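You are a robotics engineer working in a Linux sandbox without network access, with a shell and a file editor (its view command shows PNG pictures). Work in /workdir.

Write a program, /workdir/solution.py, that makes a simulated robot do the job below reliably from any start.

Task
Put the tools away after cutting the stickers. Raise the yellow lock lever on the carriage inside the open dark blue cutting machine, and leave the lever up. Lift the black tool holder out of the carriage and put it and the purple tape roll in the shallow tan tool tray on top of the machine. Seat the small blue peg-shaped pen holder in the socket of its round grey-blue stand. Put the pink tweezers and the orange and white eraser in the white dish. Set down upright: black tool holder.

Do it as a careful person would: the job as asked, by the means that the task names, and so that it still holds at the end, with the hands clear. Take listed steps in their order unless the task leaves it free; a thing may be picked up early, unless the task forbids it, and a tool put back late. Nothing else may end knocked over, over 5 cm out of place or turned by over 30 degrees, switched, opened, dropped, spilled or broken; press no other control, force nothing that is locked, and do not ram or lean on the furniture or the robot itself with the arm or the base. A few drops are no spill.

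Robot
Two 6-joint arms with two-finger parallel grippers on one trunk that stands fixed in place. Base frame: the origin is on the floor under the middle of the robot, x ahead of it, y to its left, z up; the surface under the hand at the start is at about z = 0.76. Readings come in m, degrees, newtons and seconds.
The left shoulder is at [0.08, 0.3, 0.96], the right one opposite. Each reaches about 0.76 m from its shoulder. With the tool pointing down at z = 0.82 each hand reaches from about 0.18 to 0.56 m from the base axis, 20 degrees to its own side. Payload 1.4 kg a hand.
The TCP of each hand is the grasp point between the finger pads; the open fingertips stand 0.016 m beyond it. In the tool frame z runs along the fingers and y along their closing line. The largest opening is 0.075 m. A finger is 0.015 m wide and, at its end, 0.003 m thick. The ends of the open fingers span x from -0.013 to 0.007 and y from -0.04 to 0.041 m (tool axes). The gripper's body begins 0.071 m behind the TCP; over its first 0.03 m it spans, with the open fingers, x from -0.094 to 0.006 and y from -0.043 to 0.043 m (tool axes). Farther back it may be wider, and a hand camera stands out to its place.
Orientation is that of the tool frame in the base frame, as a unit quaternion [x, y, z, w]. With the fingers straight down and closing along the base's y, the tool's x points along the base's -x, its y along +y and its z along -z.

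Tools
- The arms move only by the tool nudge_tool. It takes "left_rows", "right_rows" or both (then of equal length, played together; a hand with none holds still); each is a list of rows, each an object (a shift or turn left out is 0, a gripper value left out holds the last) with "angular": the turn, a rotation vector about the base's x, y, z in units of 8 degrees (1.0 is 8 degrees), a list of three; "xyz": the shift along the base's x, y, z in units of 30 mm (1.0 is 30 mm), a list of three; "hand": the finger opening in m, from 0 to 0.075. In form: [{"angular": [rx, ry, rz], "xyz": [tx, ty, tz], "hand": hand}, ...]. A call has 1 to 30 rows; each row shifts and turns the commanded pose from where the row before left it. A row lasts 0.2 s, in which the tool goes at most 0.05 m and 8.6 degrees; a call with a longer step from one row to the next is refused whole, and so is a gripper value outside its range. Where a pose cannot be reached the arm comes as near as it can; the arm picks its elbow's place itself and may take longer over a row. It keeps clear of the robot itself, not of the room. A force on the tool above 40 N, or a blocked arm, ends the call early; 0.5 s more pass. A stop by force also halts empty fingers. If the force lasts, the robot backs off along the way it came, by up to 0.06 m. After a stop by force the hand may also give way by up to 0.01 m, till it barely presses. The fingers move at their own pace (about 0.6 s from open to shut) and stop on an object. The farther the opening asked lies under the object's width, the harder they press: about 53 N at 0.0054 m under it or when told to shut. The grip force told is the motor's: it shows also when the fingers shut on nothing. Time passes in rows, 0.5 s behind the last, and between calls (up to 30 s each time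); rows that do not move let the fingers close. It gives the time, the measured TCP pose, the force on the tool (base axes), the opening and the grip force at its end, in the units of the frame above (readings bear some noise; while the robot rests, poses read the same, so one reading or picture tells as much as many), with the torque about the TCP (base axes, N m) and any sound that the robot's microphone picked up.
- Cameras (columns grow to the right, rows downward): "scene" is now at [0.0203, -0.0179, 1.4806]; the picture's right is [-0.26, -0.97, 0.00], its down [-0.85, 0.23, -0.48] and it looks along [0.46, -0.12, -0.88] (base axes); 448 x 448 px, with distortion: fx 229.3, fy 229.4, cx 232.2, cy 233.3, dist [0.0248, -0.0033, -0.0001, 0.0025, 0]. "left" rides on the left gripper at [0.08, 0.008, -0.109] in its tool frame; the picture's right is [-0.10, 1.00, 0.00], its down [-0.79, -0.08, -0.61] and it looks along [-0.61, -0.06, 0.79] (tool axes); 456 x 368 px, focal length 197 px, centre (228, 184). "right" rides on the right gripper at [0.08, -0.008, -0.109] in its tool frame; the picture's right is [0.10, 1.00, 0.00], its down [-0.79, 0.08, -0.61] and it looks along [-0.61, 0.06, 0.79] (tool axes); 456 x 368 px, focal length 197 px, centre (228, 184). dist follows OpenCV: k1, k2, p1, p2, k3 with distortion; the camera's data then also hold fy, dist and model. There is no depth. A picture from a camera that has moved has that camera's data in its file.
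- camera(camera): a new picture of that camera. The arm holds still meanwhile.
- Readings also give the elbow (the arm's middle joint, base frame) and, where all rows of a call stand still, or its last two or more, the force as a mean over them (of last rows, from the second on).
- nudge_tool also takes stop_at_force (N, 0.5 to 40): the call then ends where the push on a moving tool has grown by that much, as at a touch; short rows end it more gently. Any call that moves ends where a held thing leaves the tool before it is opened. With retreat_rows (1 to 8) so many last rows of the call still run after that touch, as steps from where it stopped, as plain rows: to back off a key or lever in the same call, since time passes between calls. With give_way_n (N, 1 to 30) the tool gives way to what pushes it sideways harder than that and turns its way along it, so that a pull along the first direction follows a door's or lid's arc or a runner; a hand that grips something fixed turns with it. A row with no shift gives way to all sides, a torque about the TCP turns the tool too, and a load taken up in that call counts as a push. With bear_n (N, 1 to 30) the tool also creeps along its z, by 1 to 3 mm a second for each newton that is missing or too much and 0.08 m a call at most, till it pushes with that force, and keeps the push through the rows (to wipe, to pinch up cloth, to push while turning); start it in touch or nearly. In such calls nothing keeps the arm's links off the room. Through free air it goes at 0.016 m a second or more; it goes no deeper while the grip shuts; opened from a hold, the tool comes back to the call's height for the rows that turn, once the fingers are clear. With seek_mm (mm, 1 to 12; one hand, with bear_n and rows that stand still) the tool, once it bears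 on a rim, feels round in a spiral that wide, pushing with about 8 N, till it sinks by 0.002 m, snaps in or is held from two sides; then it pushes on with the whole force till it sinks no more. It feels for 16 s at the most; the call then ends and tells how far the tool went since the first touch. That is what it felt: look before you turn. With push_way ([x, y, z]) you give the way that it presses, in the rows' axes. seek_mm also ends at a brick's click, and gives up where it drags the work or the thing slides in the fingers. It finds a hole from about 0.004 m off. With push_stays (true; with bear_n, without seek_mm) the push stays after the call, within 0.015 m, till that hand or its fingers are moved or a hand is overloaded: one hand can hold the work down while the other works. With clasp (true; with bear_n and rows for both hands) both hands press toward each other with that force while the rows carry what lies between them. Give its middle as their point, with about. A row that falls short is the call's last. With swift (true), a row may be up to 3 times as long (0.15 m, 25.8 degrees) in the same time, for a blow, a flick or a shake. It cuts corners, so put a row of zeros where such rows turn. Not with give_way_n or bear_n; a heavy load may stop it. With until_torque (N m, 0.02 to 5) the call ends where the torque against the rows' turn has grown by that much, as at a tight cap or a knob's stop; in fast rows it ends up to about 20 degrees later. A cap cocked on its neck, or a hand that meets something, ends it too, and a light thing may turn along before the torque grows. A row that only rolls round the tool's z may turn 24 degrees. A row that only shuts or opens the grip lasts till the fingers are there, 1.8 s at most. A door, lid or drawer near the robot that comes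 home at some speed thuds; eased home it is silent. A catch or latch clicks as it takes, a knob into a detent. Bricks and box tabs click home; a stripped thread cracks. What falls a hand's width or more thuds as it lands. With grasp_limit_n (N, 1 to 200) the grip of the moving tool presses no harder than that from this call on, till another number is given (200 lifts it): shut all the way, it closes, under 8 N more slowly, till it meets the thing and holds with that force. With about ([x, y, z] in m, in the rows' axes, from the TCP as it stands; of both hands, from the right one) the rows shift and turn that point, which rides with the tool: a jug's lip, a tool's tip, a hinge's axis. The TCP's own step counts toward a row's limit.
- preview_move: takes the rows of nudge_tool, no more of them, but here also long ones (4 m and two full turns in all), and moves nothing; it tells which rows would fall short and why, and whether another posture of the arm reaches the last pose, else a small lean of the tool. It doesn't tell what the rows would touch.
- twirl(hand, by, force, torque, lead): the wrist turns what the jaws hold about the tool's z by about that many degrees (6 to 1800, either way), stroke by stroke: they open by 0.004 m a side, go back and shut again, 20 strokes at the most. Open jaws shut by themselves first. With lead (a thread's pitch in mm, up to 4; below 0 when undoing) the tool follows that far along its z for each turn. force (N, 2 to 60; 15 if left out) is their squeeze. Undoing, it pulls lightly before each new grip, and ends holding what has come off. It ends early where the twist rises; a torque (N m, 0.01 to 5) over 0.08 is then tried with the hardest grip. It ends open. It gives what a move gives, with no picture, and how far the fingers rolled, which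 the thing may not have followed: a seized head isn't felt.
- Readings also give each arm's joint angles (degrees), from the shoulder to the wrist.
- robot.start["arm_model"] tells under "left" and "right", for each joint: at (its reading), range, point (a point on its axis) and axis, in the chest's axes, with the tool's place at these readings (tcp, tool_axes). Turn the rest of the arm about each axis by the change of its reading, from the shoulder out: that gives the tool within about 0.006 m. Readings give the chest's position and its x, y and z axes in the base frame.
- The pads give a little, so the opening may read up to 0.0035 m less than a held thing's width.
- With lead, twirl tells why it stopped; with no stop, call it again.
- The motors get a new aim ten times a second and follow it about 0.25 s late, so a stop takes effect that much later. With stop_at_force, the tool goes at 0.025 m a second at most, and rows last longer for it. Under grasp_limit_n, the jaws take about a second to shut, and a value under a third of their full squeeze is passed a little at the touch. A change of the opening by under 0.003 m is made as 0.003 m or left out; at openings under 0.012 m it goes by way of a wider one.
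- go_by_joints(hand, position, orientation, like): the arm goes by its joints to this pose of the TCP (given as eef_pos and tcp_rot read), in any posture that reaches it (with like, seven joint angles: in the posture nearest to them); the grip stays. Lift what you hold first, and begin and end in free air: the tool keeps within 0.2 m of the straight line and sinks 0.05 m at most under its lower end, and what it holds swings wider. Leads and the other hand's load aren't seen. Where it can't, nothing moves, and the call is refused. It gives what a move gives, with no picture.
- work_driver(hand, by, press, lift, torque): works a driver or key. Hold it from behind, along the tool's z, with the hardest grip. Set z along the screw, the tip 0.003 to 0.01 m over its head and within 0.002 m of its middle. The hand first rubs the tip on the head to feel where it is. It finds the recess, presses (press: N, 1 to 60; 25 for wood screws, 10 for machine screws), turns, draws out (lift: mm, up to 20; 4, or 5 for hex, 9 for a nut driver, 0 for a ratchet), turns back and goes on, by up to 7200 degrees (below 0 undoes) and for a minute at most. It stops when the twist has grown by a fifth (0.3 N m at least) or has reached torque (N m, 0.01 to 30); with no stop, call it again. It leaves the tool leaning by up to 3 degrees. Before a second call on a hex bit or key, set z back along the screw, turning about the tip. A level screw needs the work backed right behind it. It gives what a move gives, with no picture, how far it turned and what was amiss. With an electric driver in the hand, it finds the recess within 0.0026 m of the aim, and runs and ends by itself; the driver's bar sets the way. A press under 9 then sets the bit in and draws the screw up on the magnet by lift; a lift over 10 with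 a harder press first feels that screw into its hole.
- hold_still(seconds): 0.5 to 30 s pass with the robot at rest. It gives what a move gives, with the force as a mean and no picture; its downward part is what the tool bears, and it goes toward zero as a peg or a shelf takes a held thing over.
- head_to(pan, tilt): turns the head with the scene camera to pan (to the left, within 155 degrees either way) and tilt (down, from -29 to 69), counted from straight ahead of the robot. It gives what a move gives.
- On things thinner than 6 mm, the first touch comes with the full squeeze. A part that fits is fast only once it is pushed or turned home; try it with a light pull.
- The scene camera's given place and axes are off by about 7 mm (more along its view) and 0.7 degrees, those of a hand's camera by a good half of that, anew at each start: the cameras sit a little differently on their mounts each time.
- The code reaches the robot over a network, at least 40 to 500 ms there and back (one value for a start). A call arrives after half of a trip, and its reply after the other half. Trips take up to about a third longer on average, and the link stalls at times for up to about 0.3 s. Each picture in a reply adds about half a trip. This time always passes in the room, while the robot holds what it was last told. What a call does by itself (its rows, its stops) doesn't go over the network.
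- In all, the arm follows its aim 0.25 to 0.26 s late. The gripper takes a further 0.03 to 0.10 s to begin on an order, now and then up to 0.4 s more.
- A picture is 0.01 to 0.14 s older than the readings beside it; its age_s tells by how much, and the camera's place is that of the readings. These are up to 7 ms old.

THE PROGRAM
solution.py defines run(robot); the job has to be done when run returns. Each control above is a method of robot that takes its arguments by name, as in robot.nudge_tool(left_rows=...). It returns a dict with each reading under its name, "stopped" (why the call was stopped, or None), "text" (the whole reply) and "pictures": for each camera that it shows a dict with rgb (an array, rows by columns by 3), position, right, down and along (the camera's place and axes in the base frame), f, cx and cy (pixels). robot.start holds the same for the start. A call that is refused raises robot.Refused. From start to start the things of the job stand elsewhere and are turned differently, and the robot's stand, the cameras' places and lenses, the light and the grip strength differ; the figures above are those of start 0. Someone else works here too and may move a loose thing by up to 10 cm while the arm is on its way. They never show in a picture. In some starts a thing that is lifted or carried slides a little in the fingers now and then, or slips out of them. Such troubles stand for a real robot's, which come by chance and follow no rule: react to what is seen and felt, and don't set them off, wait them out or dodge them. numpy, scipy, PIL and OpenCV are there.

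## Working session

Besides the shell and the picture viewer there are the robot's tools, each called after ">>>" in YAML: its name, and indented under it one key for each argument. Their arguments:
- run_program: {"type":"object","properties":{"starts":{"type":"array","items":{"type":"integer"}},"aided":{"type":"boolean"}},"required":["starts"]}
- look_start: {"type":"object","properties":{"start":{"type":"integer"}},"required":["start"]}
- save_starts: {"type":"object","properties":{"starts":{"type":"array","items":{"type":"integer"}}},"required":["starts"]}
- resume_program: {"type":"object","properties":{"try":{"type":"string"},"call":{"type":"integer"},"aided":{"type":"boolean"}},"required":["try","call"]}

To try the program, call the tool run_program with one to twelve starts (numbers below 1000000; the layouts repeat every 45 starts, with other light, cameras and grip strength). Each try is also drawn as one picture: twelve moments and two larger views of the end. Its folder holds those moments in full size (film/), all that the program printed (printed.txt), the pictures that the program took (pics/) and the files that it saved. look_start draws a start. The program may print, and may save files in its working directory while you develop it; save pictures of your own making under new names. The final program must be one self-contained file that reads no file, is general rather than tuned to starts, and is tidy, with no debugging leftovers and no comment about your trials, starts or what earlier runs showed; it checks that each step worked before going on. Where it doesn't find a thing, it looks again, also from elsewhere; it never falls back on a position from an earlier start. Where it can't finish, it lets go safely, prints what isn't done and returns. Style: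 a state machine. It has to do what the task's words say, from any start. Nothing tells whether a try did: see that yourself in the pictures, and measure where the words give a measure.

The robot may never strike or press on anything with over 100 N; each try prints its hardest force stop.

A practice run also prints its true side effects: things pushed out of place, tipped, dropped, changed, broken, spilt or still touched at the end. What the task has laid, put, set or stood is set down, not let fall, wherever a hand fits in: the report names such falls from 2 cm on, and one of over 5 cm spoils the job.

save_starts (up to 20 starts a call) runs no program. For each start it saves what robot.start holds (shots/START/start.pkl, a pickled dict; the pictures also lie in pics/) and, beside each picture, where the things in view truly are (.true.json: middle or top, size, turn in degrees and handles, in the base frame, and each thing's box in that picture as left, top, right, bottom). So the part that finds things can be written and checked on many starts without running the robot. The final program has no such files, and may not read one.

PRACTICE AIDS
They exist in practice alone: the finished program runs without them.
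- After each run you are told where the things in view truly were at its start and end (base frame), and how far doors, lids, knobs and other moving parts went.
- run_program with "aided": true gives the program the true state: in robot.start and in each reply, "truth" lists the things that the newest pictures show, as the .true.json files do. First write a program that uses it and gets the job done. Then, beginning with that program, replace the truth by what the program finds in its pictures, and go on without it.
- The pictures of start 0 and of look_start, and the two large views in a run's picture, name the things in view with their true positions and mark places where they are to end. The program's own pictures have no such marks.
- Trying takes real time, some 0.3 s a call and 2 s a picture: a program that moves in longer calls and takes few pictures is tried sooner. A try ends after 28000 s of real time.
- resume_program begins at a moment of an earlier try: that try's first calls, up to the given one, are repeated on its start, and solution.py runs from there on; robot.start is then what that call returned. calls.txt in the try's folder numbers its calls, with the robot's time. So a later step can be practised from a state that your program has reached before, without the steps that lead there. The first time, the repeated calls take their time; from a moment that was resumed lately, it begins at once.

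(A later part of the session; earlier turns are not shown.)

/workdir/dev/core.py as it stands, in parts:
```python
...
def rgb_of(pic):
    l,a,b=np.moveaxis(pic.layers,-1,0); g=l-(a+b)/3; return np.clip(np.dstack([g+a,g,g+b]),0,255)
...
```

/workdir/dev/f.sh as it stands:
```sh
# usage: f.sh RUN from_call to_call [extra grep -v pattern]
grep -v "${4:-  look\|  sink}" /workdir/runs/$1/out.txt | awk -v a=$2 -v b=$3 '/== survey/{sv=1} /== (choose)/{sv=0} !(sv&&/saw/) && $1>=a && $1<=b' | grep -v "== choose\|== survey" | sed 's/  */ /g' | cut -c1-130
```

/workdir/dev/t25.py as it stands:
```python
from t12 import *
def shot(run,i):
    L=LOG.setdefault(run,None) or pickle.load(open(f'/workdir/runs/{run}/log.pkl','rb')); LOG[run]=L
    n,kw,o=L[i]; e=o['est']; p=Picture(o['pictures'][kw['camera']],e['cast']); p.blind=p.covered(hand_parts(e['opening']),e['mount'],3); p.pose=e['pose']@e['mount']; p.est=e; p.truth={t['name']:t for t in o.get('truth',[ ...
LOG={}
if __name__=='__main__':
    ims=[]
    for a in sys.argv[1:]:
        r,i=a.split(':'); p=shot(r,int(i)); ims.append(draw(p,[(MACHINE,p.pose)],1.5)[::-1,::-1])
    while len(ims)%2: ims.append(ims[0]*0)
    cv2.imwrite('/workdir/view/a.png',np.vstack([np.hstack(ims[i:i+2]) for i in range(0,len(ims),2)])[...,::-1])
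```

View /workdir/runs/020_start26/film.png

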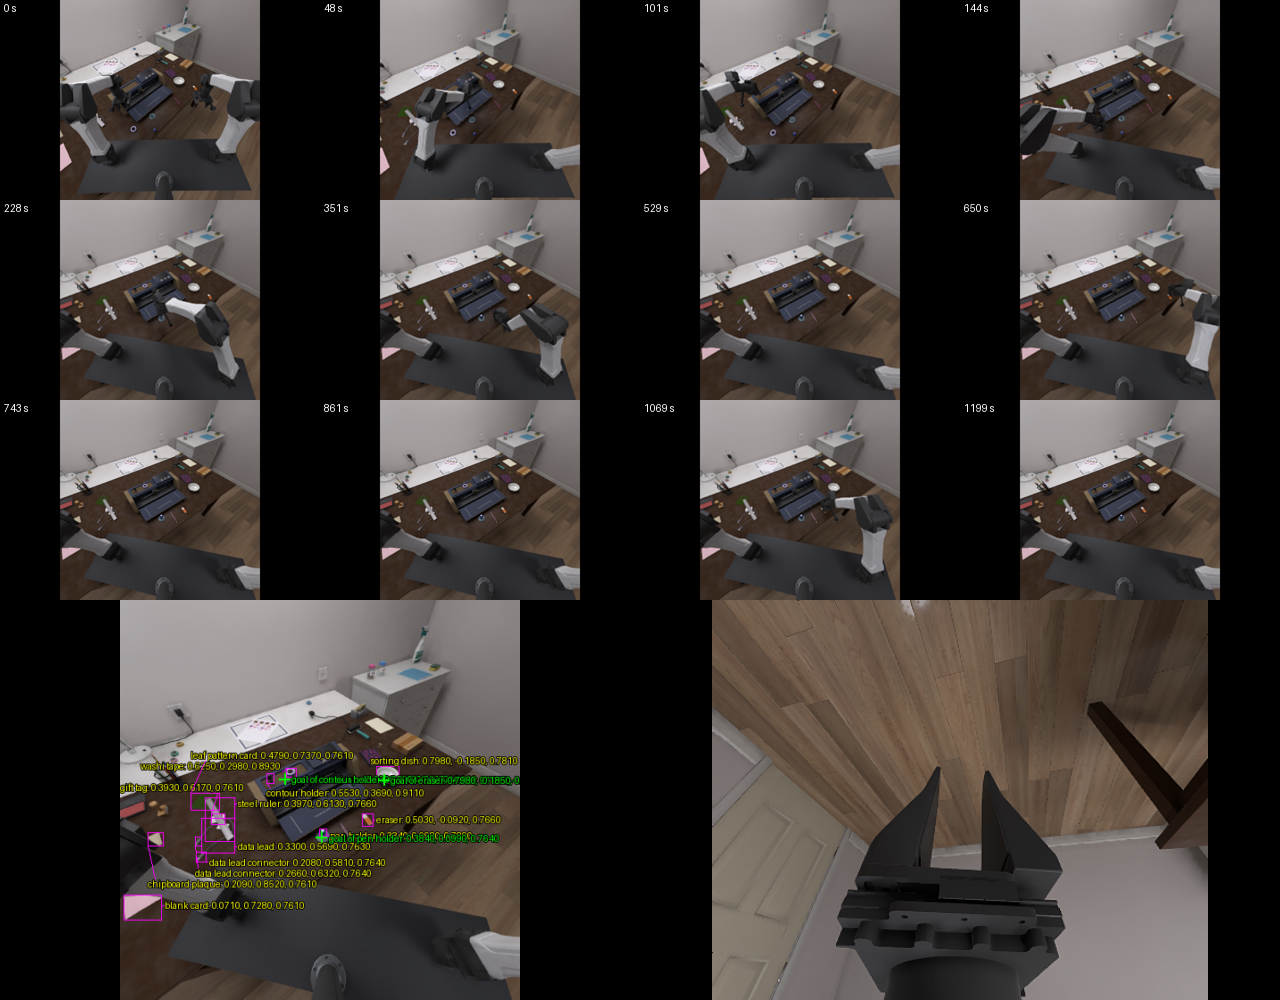

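```bash
cd /workdir && cat src/p5_things.py && cat dev/t30.py && bash dev/f.sh 020_start26 143 170 "zzz"
```

```text
# ---------------------------------------------------------------- the loose things

class Colour:
    """A range of hue (degrees from red toward blue), of saturation and of light.

    A faint colour is one that the machine has too, so it only counts beside the machine.
    """

    def __init__(self, hue=(-180, 180), saturation=(0, 9), light=(15, 999), faint=False):
        self.ranges, self.faint = np.array([hue, saturation, light], float), faint

    def mask(self, picture):
        light, red, blue = tints(cv2.GaussianBlur(picture.layers, (0, 0), 0.8))
        values = np.dstack([np.arctan2(blue, red) / DEG, np.hypot(red, blue), light])
        mask = ((values >= self.ranges[:, 0]) & (values <= self.ranges[:, 1])).all(2) & ~picture.blind
        return mask & ~picture.covered(MACHINE_PARTS, picture.pose, 1) if self.faint else mask


class Kind:
    """How a thing looks and can rest. Its frame has z up and the origin under its middle.

    Its parts have one of the colours; its trim, if any, is a second colour with parts of its own.
    The contrasts are those of the parts, and maybe of the trim, to what lies behind. A rest is a
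    tilt about y (degrees), the origin's height (mm) and whether the heading shows. Least is the
    fit that a sighting needs where the thing isn't known to be.
    """

    def __init__(self, name, colours, parts, contrasts, trim=None, rests=((0, 0, False),), least=0.65):
        self.name, self.colours, self.contrasts, self.trim = name, colours, contrasts, trim
        self.rests, self.least = rests, least
        self.coloured = np.concatenate(parts)
        self.parts = parts + (trim[1] if trim else [])
        self.points = np.concatenate(self.parts)
        self.middle = (self.points.min(0) + self.points.max(0)) / 2

    def match(self, pose, picture, camera, doubt):
        """The pose refined until the thing's outline lies on the picture's, and the share of it found."""
        middle = apply(pose, self.middle)
        outline = Outline([apply(pose, part) for part in self.parts[:len(self.contrasts)]], self.contrasts)
        match = search(outline, picture, camera, doubt, middle)
        return camera @ inverse(match.camera) @ pose, match.score * (match.count >= 14)


class DullKind(Kind):
    """A dark grey thing. Its edges are too weak to follow, so it is matched by its area."""

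    def match(self, pose, picture, camera, doubt):
        light, red, blue = tints(cv2.GaussianBlur(picture.layers, (0, 0), 0.8))
        dull = np.clip(1.5 - np.hypot(red, blue) / 0.14, 0, 1)
        if pose[2, 3] > COVER_TOP + 0.03:
            dull *= np.clip((130 - light) / 40, 0, 1)

        def fit(trial):
            body, halo = (picture.covered(self.parts, inverse(trial) @ camera, margin) & ~picture.blind
                          for margin in (0, 3))
            shown = picture.shows(picture.pixels(apply(trial, self.points), camera)).mean()
            return dull[body].mean() - dull[halo & ~body].mean() if body.sum() > 20 and shown > 0.6 else 0

        axes = np.sqrt(doubt)[2:5]
        for size in (1, 1, 0.5, 0.5, 0.25, 0.12):
            steps = np.array(list(product((0, -size, size), repeat=3))) @ axes
            pose = max(twisted(pose, steps[:27 if axes[0, 2] > DEG else 9], apply(pose, self.middle)), key=fit)
        return pose, 0.3 + fit(pose)


PEG_TOP = [lathe((13.5, 29.5), (13.5, 32)), lathe((8.7, 32), (8.7, 48.7), (7.6, 50))]
PEG_BARREL = [lathe((8.5, 29.5), (8.5, 13.5), (6, 9), (4.5, 0))]
PEG_RESTS = ((0, 0, False), (73, 4.3, True), (105, 21.5, True))

HOLDER = DullKind("black tool holder", [Colour(saturation=(0, 0.1), light=(5, most)) for most in (42, 60, 85)],
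                  PEG_TOP + [lathe((8, 29.5), (8, 6.5), (5.2, 0))], [], None, PEG_RESTS)
PEN = Kind("pen holder",
           [Colour((85, 112), (0.3, 9)), Colour((65, 104), (0.13, 9), faint=True),
            Colour((60, 125), (0.1, 9), faint=True)],
           PEG_TOP, [(0, 0, 0.35)] * 2, (Colour(saturation=(0, 0.11), light=(30, 999)), PEG_BARREL),
           PEG_RESTS, 0.55)
TAPE = Kind("tape roll", [Colour((55, 90), (0.12, 0.5), (30, 999))], [lathe((23.2, 0), (23.2, 15))], [(0, 0, 0.25)])
STAND = Kind("stand", [Colour((138, 180), (0.08, 0.35), (22, 999))],
             [lathe((30, 0), (30, 3), (14, 10)), lathe((13.5, 10), (13.5, 30))], [(0, -0.15, 0.15)] * 2)
DISH = Kind("dish", [Colour(saturation=(0, 0.08), light=(least, 999)) for least in (85, 120)],
            [lathe((30, 0), (50, 18), (60.6, 38), (59.6, 41))], [(0.6, 0, 0)])
TWEEZERS = Kind("tweezers", [Colour((3, 42), (0.16, 9), (30, 999))],
                [np.r_[cuboid([-63], (-4.3, 4.3), (0, 2)), cuboid([20], (-5.1, 5.1), (0, 5))],
                 np.r_[cuboid([20], (-3.5, 3.5), (0, 5)), cuboid([51], (-1.5, 1.5), (0, 6))]],
                [(0, 0.25, 0.22)] * 2,
                (Colour(saturation=(0, 0.15), light=(50, 999)), [cuboid((53, 63), (0, 4), (0, 6))]),
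                ((0, 0, True),), 0.5)
ERASER = Kind("eraser", [Colour((-62, -20), (0.48, 9), (28, 999)), Colour((-48, -20), (0.36, 9), (75, 999))],
              [cuboid((-29, 8), (-11.1, 11.1), (0, 12))], [(0, 0.23, -0.16), (0.3, -0.05, 0)],
              (Colour(saturation=(0, 0.15), light=(60, 999)), [cuboid((-31, 31), (-10.3, 10.3), (0.8, 11.2))]),
              ((0, 0, True),), 0.5)

# Level surfaces from the highest down: height, then the ranges of x and y.
SURFACES = ((TRAY_FLOOR, (0.035, 0.112), (-0.01, 0.21)), (0.894, (0.013, 0.14), (-0.265, 0.265)),
            (COVER_TOP, (-0.203, -0.06), (-0.229, 0.229)), (0.792, (-0.06, 0.14), (-0.23, 0.23)),
            (TABLE, (TABLE_EDGE - 0.03, 0.15), (-0.65, 0.65)))


class Sighting:
    """A thing's pose in the machine's frame, the height that it rests on, and how well it fitted.

    An exact sighting is one whose outline has been found in a close picture.
    """

    def __init__(self, kind, pose, floor, score, exact=False):
        self.kind, self.pose, self.floor, self.score, self.exact = kind, pose, floor, score, exact
        self.middle = apply(pose, kind.middle)
        self.upright = pose[2, 2] > 0.9
        self.in_sleeve = floor == SLEEVE[2]

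    def refined(self, picture):
        """This sighting made exact by the picture; None if too little of the outline shows."""
        if np.linalg.norm(self.middle - picture.pose[:3, 3]) > 0.38:
            return None
        kind = self.kind
        resting = moved(self.pose, (self.floor - apply(self.pose, kind.points)[:, 2].min()) * UP)
        has_heading = kind.rests[0][2] or not self.upright
        doubt = doubt_of((0, 0, 3 * has_heading), (6, 6, 1 if picture.sure else 5))
        pose, share = kind.match(resting, picture, picture.pose, doubt)
        return Sighting(kind, pose, self.floor, share, True) if share > 0.7 else None

    def differs(self, other, tolerance):
        turned = np.linalg.norm(twist_between(other.pose, self.pose)[:3])
        return apart(self.middle, other.middle) > tolerance or turned > 12 * DEG


def centroid(mask):
    return np.argwhere(mask).mean(0)[::-1]


def fit_blob(kind, picture, blob, trim, window, surfaces):
    """The resting pose in which the thing covers the blob best."""
    corner = np.array([window[1].start, window[0].start])
    seen, open_view = centroid(blob) + corner, ~picture.blind[window]

    def attempt(rest, heading):
        rotation = yawed(heading) @ turn([0, rest[0] * DEG, 0])
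        middle = rotation @ kind.coloured.mean(0) + UP * rest[1] * MM
        for floor, xs, ys in surfaces:
            x, y, height = picture.hits(seen, floor + middle[2])
            if xs[0] < x < xs[1] and ys[0] < y < ys[1]:
                break
        else:
            return Sighting(kind, frame(), TABLE, 0.0), heading
        pose = frame(rotation, [x - middle[0], y - middle[1], floor + rest[1] * MM])
        for _ in range(3):
            camera = inverse(pose) @ picture.pose
            drawn = picture.covered([kind.coloured], camera, window=window) & open_view
            if drawn.any():
                shift = picture.hits(seen, height) - picture.hits(centroid(drawn) + corner, height)
                pose = moved(pose, np.clip(shift, -0.03, 0.03))
        score = (drawn & blob).sum() / (drawn | blob).sum()
        if kind.trim:
            expected = picture.covered(kind.trim[1], camera, window=window) & open_view & ~drawn
            score *= 1 - 0.4 * (expected & ~trim).sum() / (expected.sum() + 0.2 * blob.sum())
        score *= 0.5 + 0.5 * picture.shows(picture.pixels(kind.points, camera), 0).mean()
        return Sighting(kind, pose, floor, score), heading

    def best(rest, headings):
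        return max((attempt(rest, heading) for heading in headings), key=lambda result: result[0].score)

    rough = []
    for rest in kind.rests:
        sighting, heading = best(rest, range(0, 360 if rest[2] else 1, 12))
        if rest[2] and sighting.score > 0.25:
            rough += [best(rest, heading + end + np.arange(-9, 9.1, 1.5))[0] for end in (0, 180)]
        else:
            rough.append(sighting)
    sighting = max(rough, key=lambda one: one.score + 0.05 * one.upright)
    exact = max(filter(None, (one.refined(picture) for one in rough if one.score > max(0.35, 0.6 * sighting.score))),
                key=lambda one: one.score, default=None)
    if exact:
        exact.score = (exact.score + sighting.score) / 2
    return exact or sighting


def sightings(kind, picture, surfaces=SURFACES):
    """All places where the picture seems to show the thing, the best first."""
    trim = (kind.trim[0] if kind.trim else Colour()).mask(picture)
    size = np.linalg.norm(np.ptp(kind.coloured, axis=0))
    found = []
    for colour in kind.colours:
        if any(sighting.score > 0.75 for sighting in found):
            break
        mask = cv2.morphologyEx(colour.mask(picture).astype(np.uint8), cv2.MORPH_CLOSE, np.ones((3, 3)))
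        for contour in cv2.findContours(mask, cv2.RETR_LIST, cv2.CHAIN_APPROX_SIMPLE)[0]:
            middle, radius = cv2.minEnclosingCircle(contour)
            depth = apply(inverse(picture.pose), picture.hits(np.array(middle), TABLE + 0.02))[2]
            share = 2 * (radius + 0.5) * min(depth, 1.2) / picture.focal[0] / size
            if radius < 1.2 or not 0.25 < share < 8 or cv2.contourArea(contour, True) > 0:
                continue
            (x, y), reach = np.round(middle).astype(int), int(3 * radius + 6)
            window = np.s_[max(y - reach, 0):y + reach, max(x - reach, 0):x + reach]
            blob = cv2.fillConvexPoly(np.zeros_like(mask), cv2.convexHull(contour), 1)[window] > 0
            blob &= ~picture.blind[window]
            if (mask[window] & blob).sum() > 0.4 * blob.sum():
                found.append(fit_blob(kind, picture, blob, trim[window], window, surfaces))
    distinct = []
    for sighting in sorted(found, key=lambda sighting: -sighting.score):
        if sighting.score > 0.3 and all(np.linalg.norm(sighting.middle - s.middle) > 0.03 for s in distinct):
            distinct.append(sighting)
    return distinct


def level(height):
    """One endless level surface."""
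    return ((height, (-9, 9), (-9, 9)),)


LEVER_COLOUR = Colour((-85, -52), (0.25, 9), (25, 999))
LEVER_PARTS = [cuboid((-13.7, -2), (-6.9, -2.1), (840, 848.7)), cuboid((-14.5, 0), (-8.3, -0.7), (835.7, 840.7))]
CARRIAGE = Outline([cuboid((17, 22), (-14, 33), (817.5, 865.5))], [(0.7, 0, 0)])


def lever_angle(picture, shift):
    """How far the lock lever stands open (degrees), given the carriage's shift along y; None if unseen."""
    parts = LEVER_PARTS + [cuboid((0, 13), (-8.3, -0.7), (835.7, 840.7))]
    camera = moved(picture.pose, [0, -shift, 0])
    near = picture.covered([cuboid((-16, 18), (-36, 2), (832, 852))], camera, 2)
    yellow = LEVER_COLOUR.mask(picture) & near
    fits = []
    for angle in range(0, LEVER_OPEN + 1, 5):
        swing = twisted(frame(), np.r_[UP * angle * DEG, 0, 0, 0], LEVER_PIVOT)
        drawn = picture.covered([apply(swing, part) for part in parts], camera) & ~picture.blind
        fits.append(((drawn & yellow).sum() / max((drawn | yellow).sum(), 1), angle))
    return max(fits)[1] if max(fits)[0] > 0.3 else None


def lever_stroke(first, last):
    """The fingertip's way round the pivot between two angles (degrees), at the height of the lever's tab."""
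    angles = np.linspace(first, last, 9)
    radii = np.interp(angles, (-22, 0, 20), (25.3, 23.3, 22.8)) * MM
    return LEVER_PIVOT + 0.8447 * UP - yawed(angles)[:, :, 0] * radii[:, None]


def in_tray(place):
    return (abs(place[:2] - [0.074, 0.1]) < [0.025, 0.095]).all()


def stands_in_tray(picture, place):
    """Whether the holder shows about there in the tray, and upright rather than toppled."""
    rotations = np.eye(3), *yawed(np.arange(0, 360, 45)) @ turn([0, 73 * DEG, 0])
    upright, *toppled = (HOLDER.match(frame(rotation, [*place[:2], TRAY_FLOOR]), picture, picture.pose,
                                      doubt_of(0, 4))[1] for rotation in rotations)
    trace("  holder fit %.2f %.2f" % (upright, max(toppled)))  # dev
    return upright > max(0.65, *toppled)


def seen_in_dish(kind, picture, dish):
    """Whether the thing's colour, even if paled by the white round it, shows inside the dish's rim."""
    inside = picture.covered([apply(dish.pose, lathe((55, 40)))], picture.pose)
    hue, saturation, light = kind.colours[0].ranges
    colour = Colour(hue + [-8, 8], saturation * [0.55, 1], light).mask(picture)
    resting = moved(dish.pose, 0.015 * UP)
    area = np.mean([picture.covered([apply(resting @ frame(yawed(heading)), kind.coloured)], picture.pose).sum()
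                    for heading in (0, 45, 90, 135)])
    return (colour & inside).sum() > (0.07 if kind is TWEEZERS else 0.2) * area
from t26 import *
# crops round a named thing: t30.py name RUN:call ...
name=sys.argv[1]; ims=[]
for a in sys.argv[2:]:
    r,i=a.split(':'); p=shot(r,int(i)); L=LOG[r]; t=None
    for l in L[:int(i)+1]:
        for x in (l[2].get('truth') or [] if isinstance(l[2],dict) else []):
            if x['name']==name and 'centre' in x: t=x
    c=apply(p.B,t['centre']); u=p.pixels(c[None],p.pose)[0]; h=int(np.clip(197*(.09 if 'dish' in name else .06)/np.linalg.norm(c-p.pose[:3,3]),30,120))
    im=(255*(rgb_of(p)/255.)**.6).astype('uint8'); im=cv2.getRectSubPix(im,(2*h,2*h),tuple(map(float,u))); im=cv2.resize(im,(300,300),interpolation=cv2.INTER_CUBIC)[::-1,::-1].copy()
    cv2.putText(im,a[4:],(3,14),0,.45,(255,255,0)); ims.append(im)
while len(ims)%4: ims.append(ims[0]*0)
cv2.imwrite('/workdir/view/a.png',np.vstack([np.hstack(ims[i:i+4]) for i in range(0,len(ims),4)])[...,::-1])
143 268 == approach tweezers
145 283 travelled -0/34 [-370. -182.2 930. ] [ 0.2 0.6 -0.1 -1.7 0.2 -4.3]
146 283 look right True 0.99 136 [ 0.3 -0.9 -0.2 0.3 -1.2 3.3]
146 283 saw tweezers 0.86* [-311 -182 763] hd 164 err [-0.4 0.7]
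146 283 plan right -16/53
147 287 travelled -16/53 [-334.3 -172.3 835.5] [ 0.3 0.6 0. -2.1 0.4 -1.9]
149 288 look right True 0.62 97 [-0.1 -0.5 0.2 2. -0. 3.3]
149 288 saw tweezers 0.82* [-309 -182 762] hd 164 err [ 1.5 -0. ]
149 288 == grasp tweezers
151 291 look right False 0.48 74 [0. 0. 0. 0. 0. 0.]
151 291 not seen tweezers None
151 291 saw tweezers 0.83* [-303 -183 760] hd 164 err [ 7. -0.7]
156 298 sink [-0.1 -0. -0.1 -0.3 -0.4 2.2]
157 300 sink [-0.1 0. 0. 0.2 -0.6 5.1]
158 301 closing [-0.1 0. 0. 0.4 -1.1 1. ]
159 302 closed 9.2 [-0.1 -0.2 -0. 0.2 -1.4 1. ]
160 304 == carry tweezers
161 311 travelled -30/63 [-179.4 -364.6 865.5] [ 0. 0.2 0. 1.6 -0.2 -0.8]
162 311 load err [ 3.8 -5.6 1.4] tilt est 9.8 true 9 w 9.2
162 311 look right False 0.88 14 [0. 0. 0. 0. 0. 0.]
162 311 saw dish 0.66 [-119 -417 780] hd 0 err [ 26. -21.5]
163 313 travelled -40/77 [-165. -393.6 878. ] [ 0.4 0.3 0.1 -1.7 0.5 -2. ]
164 313 load err [ 3.6 -3.4 2.7] tilt est 23.5 true 23 w 9.2
164 313 look right False 0.00 0 [0. 0. 0. 0. 0. 0.]
164 313 saw dish 0.69* [-143 -396 778] hd -0 err [ 2.4 -1.2]
165 315 travelled -30/63 [-177.9 -362.7 862.9] [ 0.2 -0. -0.1 0.1 -0.6 -1.6]
166 315 load err [ 3.1 -6.1 3.1] tilt est 9.9 true 9 w 9.2
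166 315 look right False 0.89 17 [0. 0. 0. 0. 0. 0.]
166 315 saw dish 0.61 [-109 -424 780] hd 0 err [ 36. -28.4]
167 317 travelled -40/77 [-155. -400.4 885. ] [0.1 0.2 0.1 1.5 0.8 0.2]
168 317 load err [ 3.3 -3.6 3. ] tilt est 23.8 true 23 w 9.2
168 317 look right False 0.00 0 [0. 0. 0. 0. 0. 0.]
168 317 saw dish 0.81* [-148 -394 779] hd -0 err [-2.2 0.9]
168 317 SETBACK the dish does not keep still
168 317 == recover tweezers
168 317 == carry tweezers
169 319 travelled -30/63 [-182.5 -360.5 863.6] [-0.1 -0.3 -0.1 0. -3. -0.6]
170 319 load err [ 3.4 -5.8 2.9] tilt est 10.3 true 9 w 9.2
170 319 look right False 0.90 19 [0. 0. 0. 0. 0. 0.]
170 319 saw dish 0.62 [-107 -424 780] hd 0 err [ 38.2 -28.5]
```

```bash
cd /workdir && cat src/p2_pictures.py src/p3_models.py src/p1_geometry.py
```

```text
# ---------------------------------------------------------------- pictures

def colour_cast(rgb):
    """The camera's gain in each colour, from the bright grey parts of a picture."""
    pixels = np.asarray(rgb, float).reshape(-1, 3) + 1
    light = pixels.mean(1)
    grey = (pixels.max(1) < 250) & (np.ptp(pixels, axis=1) < 0.25 * light)
    if grey.sum() < 500:
        return np.ones(3)
    grey &= light >= np.percentile(light[grey], 60)
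    return np.median(pixels[grey] / light[grey, None], axis=0)


def sample(image, pixels):
    flat = pixels.reshape(-1, 2).astype(np.float32)
    grid = np.r_[flat, np.zeros((1024 - len(flat) % 1024, 2), np.float32)].reshape(-1, 1024, 2)
    values = cv2.remap(image, grid, None, cv2.INTER_LINEAR, borderMode=cv2.BORDER_REPLICATE)
    depth = image.shape[2:]
    return values.reshape(-1, *depth)[:len(flat)].reshape(pixels.shape[:-1] + depth)


class Picture:
    """A picture as three layers (light, red - green, blue - green), with its camera."""

    def __init__(self, shot, cast):
        rgb = (np.asarray(shot["rgb"]) / cast).astype(np.float32)
        self.layers = np.dstack([rgb.mean(2), rgb[..., 0] - rgb[..., 1], rgb[..., 2] - rgb[..., 1]])
        axes = Rotation.from_matrix(np.c_[shot["right"], shot["down"], shot["along"]])
        self.pose = frame(axes.as_matrix(), shot["position"])
        self.focal = np.array([shot["f"], shot.get("fy", shot["f"])])
        self.centre = np.array([shot["cx"], shot["cy"]]) - 0.5
        self.distortion = np.array(shot.get("dist", np.zeros(5)), float)
        self.blind = np.zeros(rgb.shape[:2], bool)
        self.sure = True

    def pixels(self, points, camera):
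        """Where points fall, given the camera's pose in their frame; far off if behind it."""
        local = (points - camera[:3, 3]) @ camera[:3, :3]
        flat = np.clip(local[..., :2] / np.maximum(local[..., 2:], 1e-4), -3, 3)
        if self.distortion.any():
            k1, k2, p1, p2, k3 = self.distortion
            x, y = np.moveaxis(np.clip(flat, -1.6, 1.6), -1, 0)
            r = x * x + y * y
            radial = 1 + r * (k1 + r * (k2 + r * k3))
            flat = np.stack([x * radial + 2 * p1 * x * y + p2 * (r + 2 * x * x),
                             y * radial + 2 * p2 * x * y + p1 * (r + 2 * y * y)], -1)
        return flat * self.focal + self.centre

    def hits(self, pixel, height):
        """Where the ray through a pixel meets a level plane."""
        flat = cv2.undistortPoints(np.float64([[(pixel - self.centre) / self.focal]]), np.eye(3), self.distortion)
        ray = self.pose[:3, :3] @ np.r_[flat.ravel(), 1]
        distance = (height - self.pose[2, 3]) / (ray[2] or 1e-9)
        return self.pose[:3, 3] + ray * (distance if distance > 0 else 1e3)

    def shows(self, pixels, border=3):
        size = np.array(self.blind.shape[::-1])
        inside = ((pixels > border) & (pixels < size - 1 - border)).all(-1)
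        index = np.where(inside[..., None], pixels + 0.5, 0).astype(int)
        return inside & ~self.blind[index[..., 1], index[..., 0]]

    def covered(self, parts, camera, margin=0, window=np.s_[0:, 0:]):
        """The pixels (of a window) that convex parts cover."""
        mask = np.zeros(self.blind[window].shape, np.uint8)
        for part in parts:
            part = part[apply(inverse(camera), part)[:, 2] > 0.01]
            if len(part) > 2:
                pixels = self.pixels(part, camera) - [window[1].start, window[0].start]
                cv2.fillConvexPoly(mask, cv2.convexHull(np.round(pixels * 8).astype(np.int32)), 1, shift=3)
        return cv2.dilate(mask, np.ones((2 * margin + 1,) * 2, np.uint8)) > 0

    def without(self, parts):
        """A copy that is blind where convex parts lie."""
        rest = copy(self)
        rest.blind = self.blind | self.covered(parts, self.pose, 2)
        return rest


class Edges:
    """Straight edges of a body, each with the contrast expected across it.

    A row holds both ends in mm, the contrast in the three layers, and 1 for a
    thin line or 0 for a step. The blocks are boxes that may hide the edges.
    """

    def __init__(self, rows, blocks=()):
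        rows = np.array(rows, float)
        self.start, self.end = rows[:, :3] * MM, rows[:, 3:6] * MM
        self.contrast, self.thin = rows[:, 6:9], rows[:, 9] > 0
        self.blocks = np.reshape(blocks, (-1, 2, 3)) * MM

    def samples(self, picture, camera, gap):
        """Visible points about a gap (pixels) apart: edge numbers, places, normals in the picture."""
        points = np.linspace(self.start, self.end, 120, axis=1)
        pixels = picture.pixels(points, camera)
        steps = np.gradient(pixels, axis=1)
        keep = picture.shows(pixels, 4)
        run = np.cumsum(np.linalg.norm(steps, axis=2) * keep, axis=1)
        keep &= np.diff((run / gap + 0.5).astype(int), axis=1, prepend=0) > 0
        edge, place = np.nonzero(keep)
        rays = points[edge, place] - camera[:3, 3]
        bounds = (self.blocks[:, :, None] - camera[:3, 3]) / np.where(rays == 0, 1e-9, rays)
        enter, leave = bounds.min(1).max(-1), bounds.max(1).min(-1)
        hidden = (enter < leave) & (leave > 0) & ((1 - enter) * np.linalg.norm(rays, axis=1) > 4 * MM)
        edge, place = edge[~hidden.any(0)], place[~hidden.any(0)]
        normals = unit(steps[edge, place])[:, ::-1] * [-1, 1]
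        return edge, points[edge, place], normals, self.contrast[edge], self.thin[edge]


class Outline:
    """The outline of a thing made of convex parts, each with its contrast to what lies behind."""

    def __init__(self, parts, contrasts):
        self.parts, self.contrasts = parts, np.array(contrasts, float)

    def samples(self, picture, camera, gap):
        found, hulls = [], []
        for number, part in enumerate(self.parts):
            pixels = picture.pixels(part, camera).astype(np.float32)
            ring = cv2.convexHull(pixels, returnPoints=False)[:, 0]
            hulls.append(pixels[ring])
            ring = np.r_[ring, ring[0]]
            steps = np.diff(pixels[ring], axis=0)
            run = np.r_[0, np.cumsum(np.linalg.norm(steps, axis=1))]
            for length in np.arange(gap / 4, run[-1], max(gap / 2, run[-1] / 50)):
                i = np.searchsorted(run, length) - 1
                share = (length - run[i]) / (run[i + 1] - run[i])
                point = part[ring[i]] + share * (part[ring[i + 1]] - part[ring[i]])
                found.append((number, *point, -steps[i, 1], steps[i, 0]))
        found = np.reshape(found, (-1, 6))
        pixels = picture.pixels(found[:, 1:4], camera)
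        keep = picture.shows(pixels)
        for number, hull in enumerate(hulls):
            depth = np.array([cv2.pointPolygonTest(hull, tuple(p), True) for p in pixels])
            keep &= (found[:, 0] == number) | (depth < -0.7)
        found = found[keep]
        contrasts, points, inward = self.contrasts[found[:, 0].astype(int)], found[:, 1:4], unit(found[:, 4:])
        sector = (np.arctan2(*inward.T) / (45 * DEG) + 4).astype(int)
        # A colour bleeds beyond its outline by a third of a pixel.
        bleeding = 0.3 * (contrasts[:, 0] == 0) * apply(inverse(camera), points)[:, 2] / picture.focal[0]
        points = points - bleeding[:, None] * inward @ camera[:3, :2].T
        return sector, points, inward, contrasts, np.zeros(len(found), bool)


def contrast_profiles(picture, pixels, normals, thin, reach):
    """The contrast in each layer, and the brightness, at half-pixel steps across edges."""
    offsets = np.arange(-reach - 4, reach + 4.01, 0.5)
    along = np.linspace(-2, 2, 5)[:, None] * (normals[:, ::-1] * [1, -1])[:, None, None]
    grid = pixels[:, None, None] + offsets[:, None, None] * normals[:, None, None] + along
    profile = sample(picture.layers, grid).mean(2)
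    step = 4.5 * gaussian_filter1d(profile, 1.8, axis=1, order=1)
    line = -14 * gaussian_filter1d(profile, 2.6, axis=1, order=2, truncate=6)
    light = gaussian_filter1d(profile[..., 0], 5, axis=1) + 15
    return offsets, np.where(thin[:, None, None], line, step), light


def find_edges(body, picture, camera, reach):
    """Searches across the body's edges for the contrast that they should have."""
    edge, points, normals, contrast, thin = body.samples(picture, camera, 7)
    pixels = picture.pixels(points, camera)
    if not len(edge):
        return edge, points, pixels, normals, thin
    offsets, profile, light = contrast_profiles(picture, pixels, normals, thin, reach)
    response = np.einsum("nok,nk->no", profile, contrast) / (contrast ** 2).sum(1)[:, None]
    before, peak, after = response[:, :-2], response[:, 1:-1], response[:, 2:]
    offsets, strength = offsets[1:-1], peak / light[:, 1:-1]
    fits = (peak > before) & (peak >= after) & (strength > 0.35) & (abs(offsets) <= reach)
    merit = fits * np.minimum(strength, 1) * np.exp(-0.5 * (offsets / reach) ** 2)
    exact = offsets + 0.25 * (before - after) / np.minimum(before - 2 * peak + after, -1e-6)
    best = np.arange(len(edge)), merit.argmax(1)
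    return edge, points, pixels + exact[best][:, None] * normals, normals, fits[best]


class Match:
    """A camera pose in a body's frame, refined until the body's edges lie on the picture's.

    The pose is sought as a twist from the guess about the pivot; doubt is that
    twist's covariance. The score is the share of the visible edges that was found.
    """

    def __init__(self, body, picture, guess, doubt, pivot, twist=np.zeros(6), reaches=(5, 3, 2, 2)):
        self.twist, self.score, self.count = twist, 0.0, 0
        self.camera = twisted(guess, twist, pivot)
        trust = np.linalg.inv(doubt)
        for reach in reaches:
            edge, points, seen, normals, found = find_edges(body, picture, self.camera, reach)
            if found.sum() < 8:
                return
            edge, points, seen, normals = edge[found], points[found], seen[found], normals[found]

            def misses(trial):
                return ((picture.pixels(points, twisted(guess, trial, pivot)) - seen) * normals).sum(1)

            for _ in range(3):
                miss = misses(self.twist)
                slope = np.array([misses(self.twist + d) - miss for d in np.eye(6) * 1e-5]).T / 1e-5
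                weight = 1 / (0.4 ** 2 * (1 + np.bincount(edge)[edge] / 8) * (1 + (4 * miss / reach) ** 2))
                self.information = slope.T @ (weight[:, None] * slope)
                self.twist = self.twist - np.linalg.solve(self.information + trust,
                                                          slope.T @ (weight * miss) + trust @ self.twist)
            self.camera = twisted(guess, self.twist, pivot)
        self.count = int((abs(misses(self.twist)) < 1.2).sum())
        self.score = self.count / len(found)


def rough_twists(body, picture, guess, doubt, pivot):
    """A few distinct twists that lay the edges roughly right, by a shrinking random search."""
    edge, points, normals, contrast, thin = body.samples(picture, guess, 14)
    if len(edge) < 8:
        return []
    random = np.random.default_rng(0)
    scale = np.linalg.cholesky(doubt).T
    weight = np.bincount(edge)[edge] ** -0.5
    contrast = contrast / (contrast ** 2).sum(1)[:, None]
    trials = np.r_[np.zeros((1, 6)), random.normal(size=(3000, 6))]
    for blur, step in ((2.5, 0.3), (1.8, 0.15), (1.2, 0.07), (1.0, 0)):
        twists = trials @ scale
        turned = np.einsum("kji,knj->kni", turn(twists[:, :3]), points - pivot - twists[:, None, 3:])
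        pixels = picture.pixels(turned + pivot, guess)
        layers = cv2.GaussianBlur(picture.layers, (0, 0), blur)
        before, on, after = (sample(layers, pixels + s * (1.3 * blur + 0.5) * normals) for s in (-1, 0, 1))
        seen = np.where(thin[:, None], (2 * on - before - after) * 0.8 * blur, (after - before) * 1.1)
        response = (seen * contrast).sum(2) / ((before + on + after)[..., 0] / 3 + 15)
        merit = (np.clip(response, -0.3, 0.9) * picture.shows(pixels)) @ weight / weight.sum()
        trials = trials[np.argsort(0.003 * (trials ** 2).sum(1) - merit)]
        if step:
            trials = np.r_[trials[:60], np.repeat(trials[:60], 20, 0) + step * random.normal(size=(1200, 6))]
    distinct = []
    for trial in trials[:400]:
        if len(distinct) < 4 and all(abs(trial - other).max() > 0.4 for other in distinct):
            distinct.append(trial)
    return [trial @ scale for trial in distinct]


def search(body, picture, guess, doubt, pivot):
    """The best match of a body that may lie many pixels from where it is expected."""
    twists = rough_twists(body, picture, guess, doubt, pivot) or [np.zeros(6)]
    return max((Match(body, picture, guess, doubt, pivot, twist) for twist in twists),
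               key=lambda match: match.score * match.count)


# ---------------------------------------------------------------- the machine and the hand
# All places are in the machine's frame: x into the machine from the axis of the
# carriage's sleeve, y to the left from its middle, z up from the floor.

TABLE = 0.76
TABLE_EDGE = -0.38
COVER_TOP = 0.7955
TRAY_FLOOR = 0.886
SLEEVE = np.array([0.0, 0.010, 0.804])
LEVER_PIVOT = np.array([0.013, -0.0045, 0.0])
LEVER_OPEN = 75
WRIST = np.array([-0.044, 0.0, -0.165])

MACHINE = Edges([
    (-65.6, 225, 795.7, -65.6, -225, 795.7, 0.87, -0.08, 0.19, 0),        # cover, hinge side
    (-202.7, 208, 795, -202.7, -208, 795, 0.79, 0.19, -0.34, 1),          # cover, orange strip
    (-195, 229.1, 795.5, -78, 229.1, 795.5, 0.3, -0.14, 0.21, 0),         # cover, ends
    (-78, -228.8, 795.5, -195, -228.8, 795.5, 0.3, -0.14, 0.21, 0),
    (-181, 173.2, 795.8, -79, 173.2, 795.8, 0.53, 0, -0.03, 1),           # cover, white lines
    (-181, -172.7, 795.8, -79, -172.7, 795.8, 0.53, 0, -0.03, 1),
    (-42.7, 215, 792, -42.7, -215, 792, -0.94, 0.03, -0.04, 0),           # bed
    (28.4, 150, 805.2, 28.4, -150, 805.2, 1.09, -0.02, 0.02, 1),          # feed rod
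    (13.3, 210, 876, 13.3, -210, 876, -0.55, 0.04, -0.13, 0),             # housing, lip
    (22.8, 210, 893.2, 22.8, -20, 893.2, -0.79, 0.04, -0.09, 0),          # housing, top
    (14.1, 230.8, 806, 14.1, 230.8, 872, -0.43, -0.09, 0.14, 0),          # side panels
    (14.1, -229.9, 872, 14.1, -229.9, 806, -0.62, -0.09, 0.17, 0),
    (22, 231.6, 894, 112, 231.6, 894, -0.32, -0.09, 0.18, 0),
    (107.5, 192, 887, 107.5, 8, 887, 0.65, 0.12, -0.17, 0),               # tray, back
    (-29, 182, 801.7, -29, 222, 801.7, 0.6, -0.02, 0.02, 0),              # mat guides
    (-29, -222, 801.7, -29, -182, 801.7, 0.6, -0.02, 0.02, 0),
    (23.3, -45, 905.2, 23.3, -215, 905.2, -0.82, 0.04, -0.07, 0),         # control panel
], blocks=[
    (-13, -12, 800, 13, 24, 853), (17, -16, 818, 36, 35, 866), (17, -228, 879, 34, 228, 891),
    (-29, 233, 760, 120, 266, 891), (-29, -266, 760, 120, -233, 891), (-54, 233, 760, 0, 266, 834),
    (-54, -266, 760, 0, -233, 834), (27, -222, 897, 116, -32, 904),
])

MACHINE_PARTS = [cuboid((-203, -60), (-229, 229), (785, 796)),
                 np.r_[cuboid((-65, 140), (-266, 266), (760, 840)), cuboid((-40, 140), (-266, 266), [895])],
                 cuboid((22, 125), (-225, -28), (895, 927))]


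def finger_edges(opening):
    """The outline of both fingers in the tool frame, as the hand's camera sees it."""
    rows = []
    for start, end, contrast in (((-42.4, 1.7, -25.4), (-10.9, -0.2, 9.6), -1),
                                 ((7.2, 18.1, -40.8), (6.6, 4.5, -5.9), 1),
                                 ((6.8, 4.5, 0.6), (6.9, 1.6, 14.4), 1)):
        start, end = np.array([start, end]) + [0, opening / MM / 2, 0]
        rows.append((*start, *end, contrast, 0, 0, 0))
        rows.append((*end * [1, -1, 1], *start * [1, -1, 1], contrast, 0, 0, 0))
    return Edges(rows)


def hand_parts(opening):
    """The gripper's body and its two fingers as convex parts in the tool frame."""
    sections = (((-10, 7), (0, 2), [16]), ((-22, 7), (0, 5), [-4]),
                ((-52, 7), (0, 20), [-42]), ((-70, 7), (0, 24), [-70]))
    finger = np.concatenate([cuboid(*section) for section in sections]) + [0, opening / 2, 0]
    return [cuboid((-94, 8), (-47, 47), (-85, -62)), finger, finger * [1, -1, 1]]


def top_view(picture, camera, height, xs, ys):
    """The picture laid on a level plane: its layers, and where they are valid."""
    pixels = picture.pixels(np.stack([*np.meshgrid(xs, ys, indexing="ij"),
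                                      np.full((len(xs), len(ys)), height)], -1), camera)
    return sample(cv2.GaussianBlur(picture.layers, (0, 0), 0.7), pixels), picture.shows(pixels, 0)


def tints(layers):
    """Light, and the red and blue tints relative to it."""
    light = layers[..., 0]
    return light, layers[..., 1] / (light + 10), layers[..., 2] / (light + 10)


def find_machine(picture):
    """The robot's base in the machine's frame, found by the blue cover; None if it isn't seen."""
    grid = np.arange(-1.1, 1.1, 0.01)
    candidates = []
    for heading in range(-90, 91, 3):
        base = frame(yawed(-heading))
        layers, valid = top_view(picture, base @ picture.pose, COVER_TOP, grid, grid)
        light, red, blue = tints(layers)
        cover = (valid & (blue > 0.1) & (red < 0.02) & (light > 25)).astype(np.float32)
        merit = cv2.blur(cover, (45, 13)) * 2.5 - cv2.blur(cover, (51, 19)) * 2.5 * 0.9
        row, column = np.unravel_index(merit.argmax(), merit.shape)
        candidates.append((merit.max(), heading, moved(base, [-0.134 - grid[row], -grid[column], 0])))
    middle = np.array([-0.08, 0.0, 0.82])
    for _, _, base in sorted(candidates, reverse=True)[:4]:
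        match = search(MACHINE, picture, base @ picture.pose, doubt_of((1, 1, 2.5), 12), middle)
        if match.score > 0.5 and match.count > 60:
            base = match.camera @ inverse(picture.pose)
            level = yawed(heading_of(base))
            return frame(level, (middle - level @ apply(inverse(base), middle)) * [1, 1, 0])
    return None
from collections import Counter, defaultdict
from contextlib import suppress
from copy import copy
from itertools import product

import cv2
import numpy as np
from scipy.ndimage import gaussian_filter1d
from scipy.spatial.transform import Rotation

MM = 1e-3
DEG = np.pi / 180
UP = np.array([0.0, 0.0, 1.0])


# ---------------------------------------------------------------- geometry
# Poses are 4 x 4 matrices, twists are (turn, shift); both may come in batches.

def unit(vector):
    vector = np.asarray(vector, float)
    return vector / (np.linalg.norm(vector, axis=-1, keepdims=True) + 1e-12)


def apart(one, other):
    """The level distance between two places."""
    return np.linalg.norm((one - other)[..., :2], axis=-1)


def turn(vector):
    vector = np.asarray(vector, float)
    return Rotation.from_rotvec(vector.reshape(-1, 3).copy()).as_matrix().reshape(vector.shape + (3,))


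def frame(rotation=np.eye(3), origin=np.zeros(3)):
    batch = np.broadcast_shapes(np.shape(rotation)[:-2], np.shape(origin)[:-1])
    pose = np.zeros(batch + (4, 4))
    pose[..., :3, :3], pose[..., :3, 3], pose[..., 3, 3] = rotation, origin, 1
    return pose


def times(matrix, vector):
    return np.einsum("...ij,...j->...i", matrix, vector)


def inverse(pose):
    back = np.swapaxes(pose[..., :3, :3], -1, -2)
    return frame(back, -times(back, pose[..., :3, 3]))


def apply(pose, points):
    return times(pose[..., :3, :3], np.asarray(points, float)) + pose[..., :3, 3]


def moved(pose, shift):
    return frame(pose[..., :3, :3], pose[..., :3, 3] + shift)


def twisted(pose, twist, pivot=None):
    """The pose turned about the pivot (by default its own origin), then shifted."""
    pivot = pose[..., :3, 3] if pivot is None else pivot
    rotation = turn(twist[..., :3])
    return frame(rotation, pivot - times(rotation, pivot) + twist[..., 3:]) @ pose


def twist_between(start, end):
    rotation = end[..., :3, :3] @ np.swapaxes(start[..., :3, :3], -1, -2)
    vector = Rotation.from_matrix(rotation.reshape(-1, 3, 3)).as_rotvec()
    return np.concatenate([vector.reshape(rotation.shape[:-1]), end[..., :3, 3] - start[..., :3, 3]], -1)


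def doubt_of(angle, length):
    """The covariance of a twist, from its spread in degrees and mm (one value or three each)."""
    return np.diag(np.r_[np.ones(3) * angle * DEG, np.ones(3) * length * MM] ** 2 + 1e-14)


def yawed(heading):
    return turn(np.multiply.outer(heading, UP) * DEG)


def heading_of(pose):
    return np.arctan2(pose[1, 0], pose[0, 0]) / DEG


def aim(heading, lean):
    """Tool axes: the fingers swing from straight down toward the heading (degrees)."""
    return yawed(heading) @ turn(np.multiply.outer(lean, [0, -DEG, 0])) @ np.diag([-1.0, 1.0, -1.0])


def cuboid(xs, ys, zs):
    """The corners of a box, from its extents in mm."""
    return np.array([(x, y, z) for x in xs for y in ys for z in zs]) * MM


def lathe(*rings):
    """Points round a convex turned part, from (radius, height) pairs in mm."""
    angles = np.arange(0, 360, 10) * DEG
    return np.concatenate([np.c_[r * np.cos(angles), r * np.sin(angles), angles * 0 + z]
                           for r, z in rings]) * MM
```

```bash
cd /workdir && cat dev/t26.py; ls runs/020_start26/pics | head -5; cat > dev/t40.py <<'E'
from t26 import *
# whole hand pictures: t40.py RUN:call ...
ims=[]
for a in sys.argv[1:]:
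    r,i=a.split(':'); p=shot(r,int(i))
    im=(255*(rgb_of(p)/255.)**.7).astype('uint8')[::-1,::-1].copy()
    cv2.putText(im,a[4:],(3,14),0,.45,(255,255,0)); ims.append(cv2.resize(im,(456,368)))
while len(ims)%3: ims.append(ims[0]*0)
cv2.imwrite('/workdir/view/a.png',np.vstack([np.hstack(ims[i:i+3]) for i in range(0,len(ims),3)])[...,::-1])
E
cd dev && python t40.py 020_start26:162 020_start26:164 020_start26:166 020_start26:168 020_start26:341 020_start26:415
```

```text
from t25 import *
RUNS=['015_start12','015_start2','015_start25','015_start4']
def cases(kinds,held=False,far=.26):
    for r in RUNS:
        shot(r,[i for i,l in enumerate(pickle.load(open(f'/workdir/runs/{r}/log.pkl','rb'))) if l[0]=='camera' and 'est' in l[2]][0])
        for i,(n,kw,o) in enumerate(LOG[r]):
            if n!='camera' or 'est' not in o or 'sure' not in o['est']: continue
            e=o['est']; T={t['name']:t for t in o.get('truth',[])}
            for k in kinds:
                t=T.get(NAMES[k]); ld=e['load'] and e['load'][0]==k.name
                if not t or 'centre' not in t or bool(ld)!=held: continue
                p=shot(r,i); c=apply(p.B,t['centre'])
                if np.linalg.norm(c-p.pose[:3,3])<far and (held or c[2]<.79) and p.shows(p.pixels(c[None],p.pose),0)[0] or held: yield r[4:],i,k,p,c,t
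def refine(s,p,contrast,doubt):
    cam=inverse(s.pose)@p.pose; mid=apply(inverse(s.pose),s.middle)
    m=Match(Outline(s.kind.parts,contrast),p,cam,doubt,mid,reaches=(4,3,2,2))
    return Sighting(s.kind,p.pose@inverse(m.camera),s.floor,s.score),m
C={TAPE:(0,0,.25),PEN:(0,0,.35),ERASER:(0,.4,-.3),DISH:(.7,0,0),STAND:(0,-.15,.15)}
if __name__=='__main__':
  for k in (TAPE,PEN,ERASER,STAND,DISH):
    print(k.name)
    n=0
    for r,i,k,p,c,t in cases([k],far=.2 if k is not DISH else .3):
        if not p.est['sure']: continue
        if p.est['load']: p.blind|=p.covered([q for kk in K.values() if kk.name==p.est['load'][0] for q in kk.parts],inverse(p.est['load'][1])@p.est['mount'],4)
        P=p.pose; out=[]
        for dz in (0,.007,-.007):
            p.pose=moved(P,dz*UP); S=[s for s in sightings(k,p) if apart(s.middle,c)<.05]
            if not S: out.append('none'); continue
            s2,m=refine(S[0],p,C[k],doubt_of((0,0,3 if k is ERASER else 0),(5,5,5)) if S[0].upright else doubt_of(1,5))
            al=unit((c-P[:3,3])*[1,1,0]); f=lambda s:'%4.1f %4.1f'%((s.middle-c)@al*1e3,((s.middle-c)[2]-dz)*1e3)
            out.append(f(S[0])+' > '+f(s2)+' (%.2f)'%m.score)
        n+=1
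        if n<=9: print(' ',r,i,'el %.0f'%np.degrees(np.arcsin(unit(P[:3,3]-c)[2])),' | '.join(out))
000_left.json
000_left.png
000_right.json
000_right.png
000_scene.json
```

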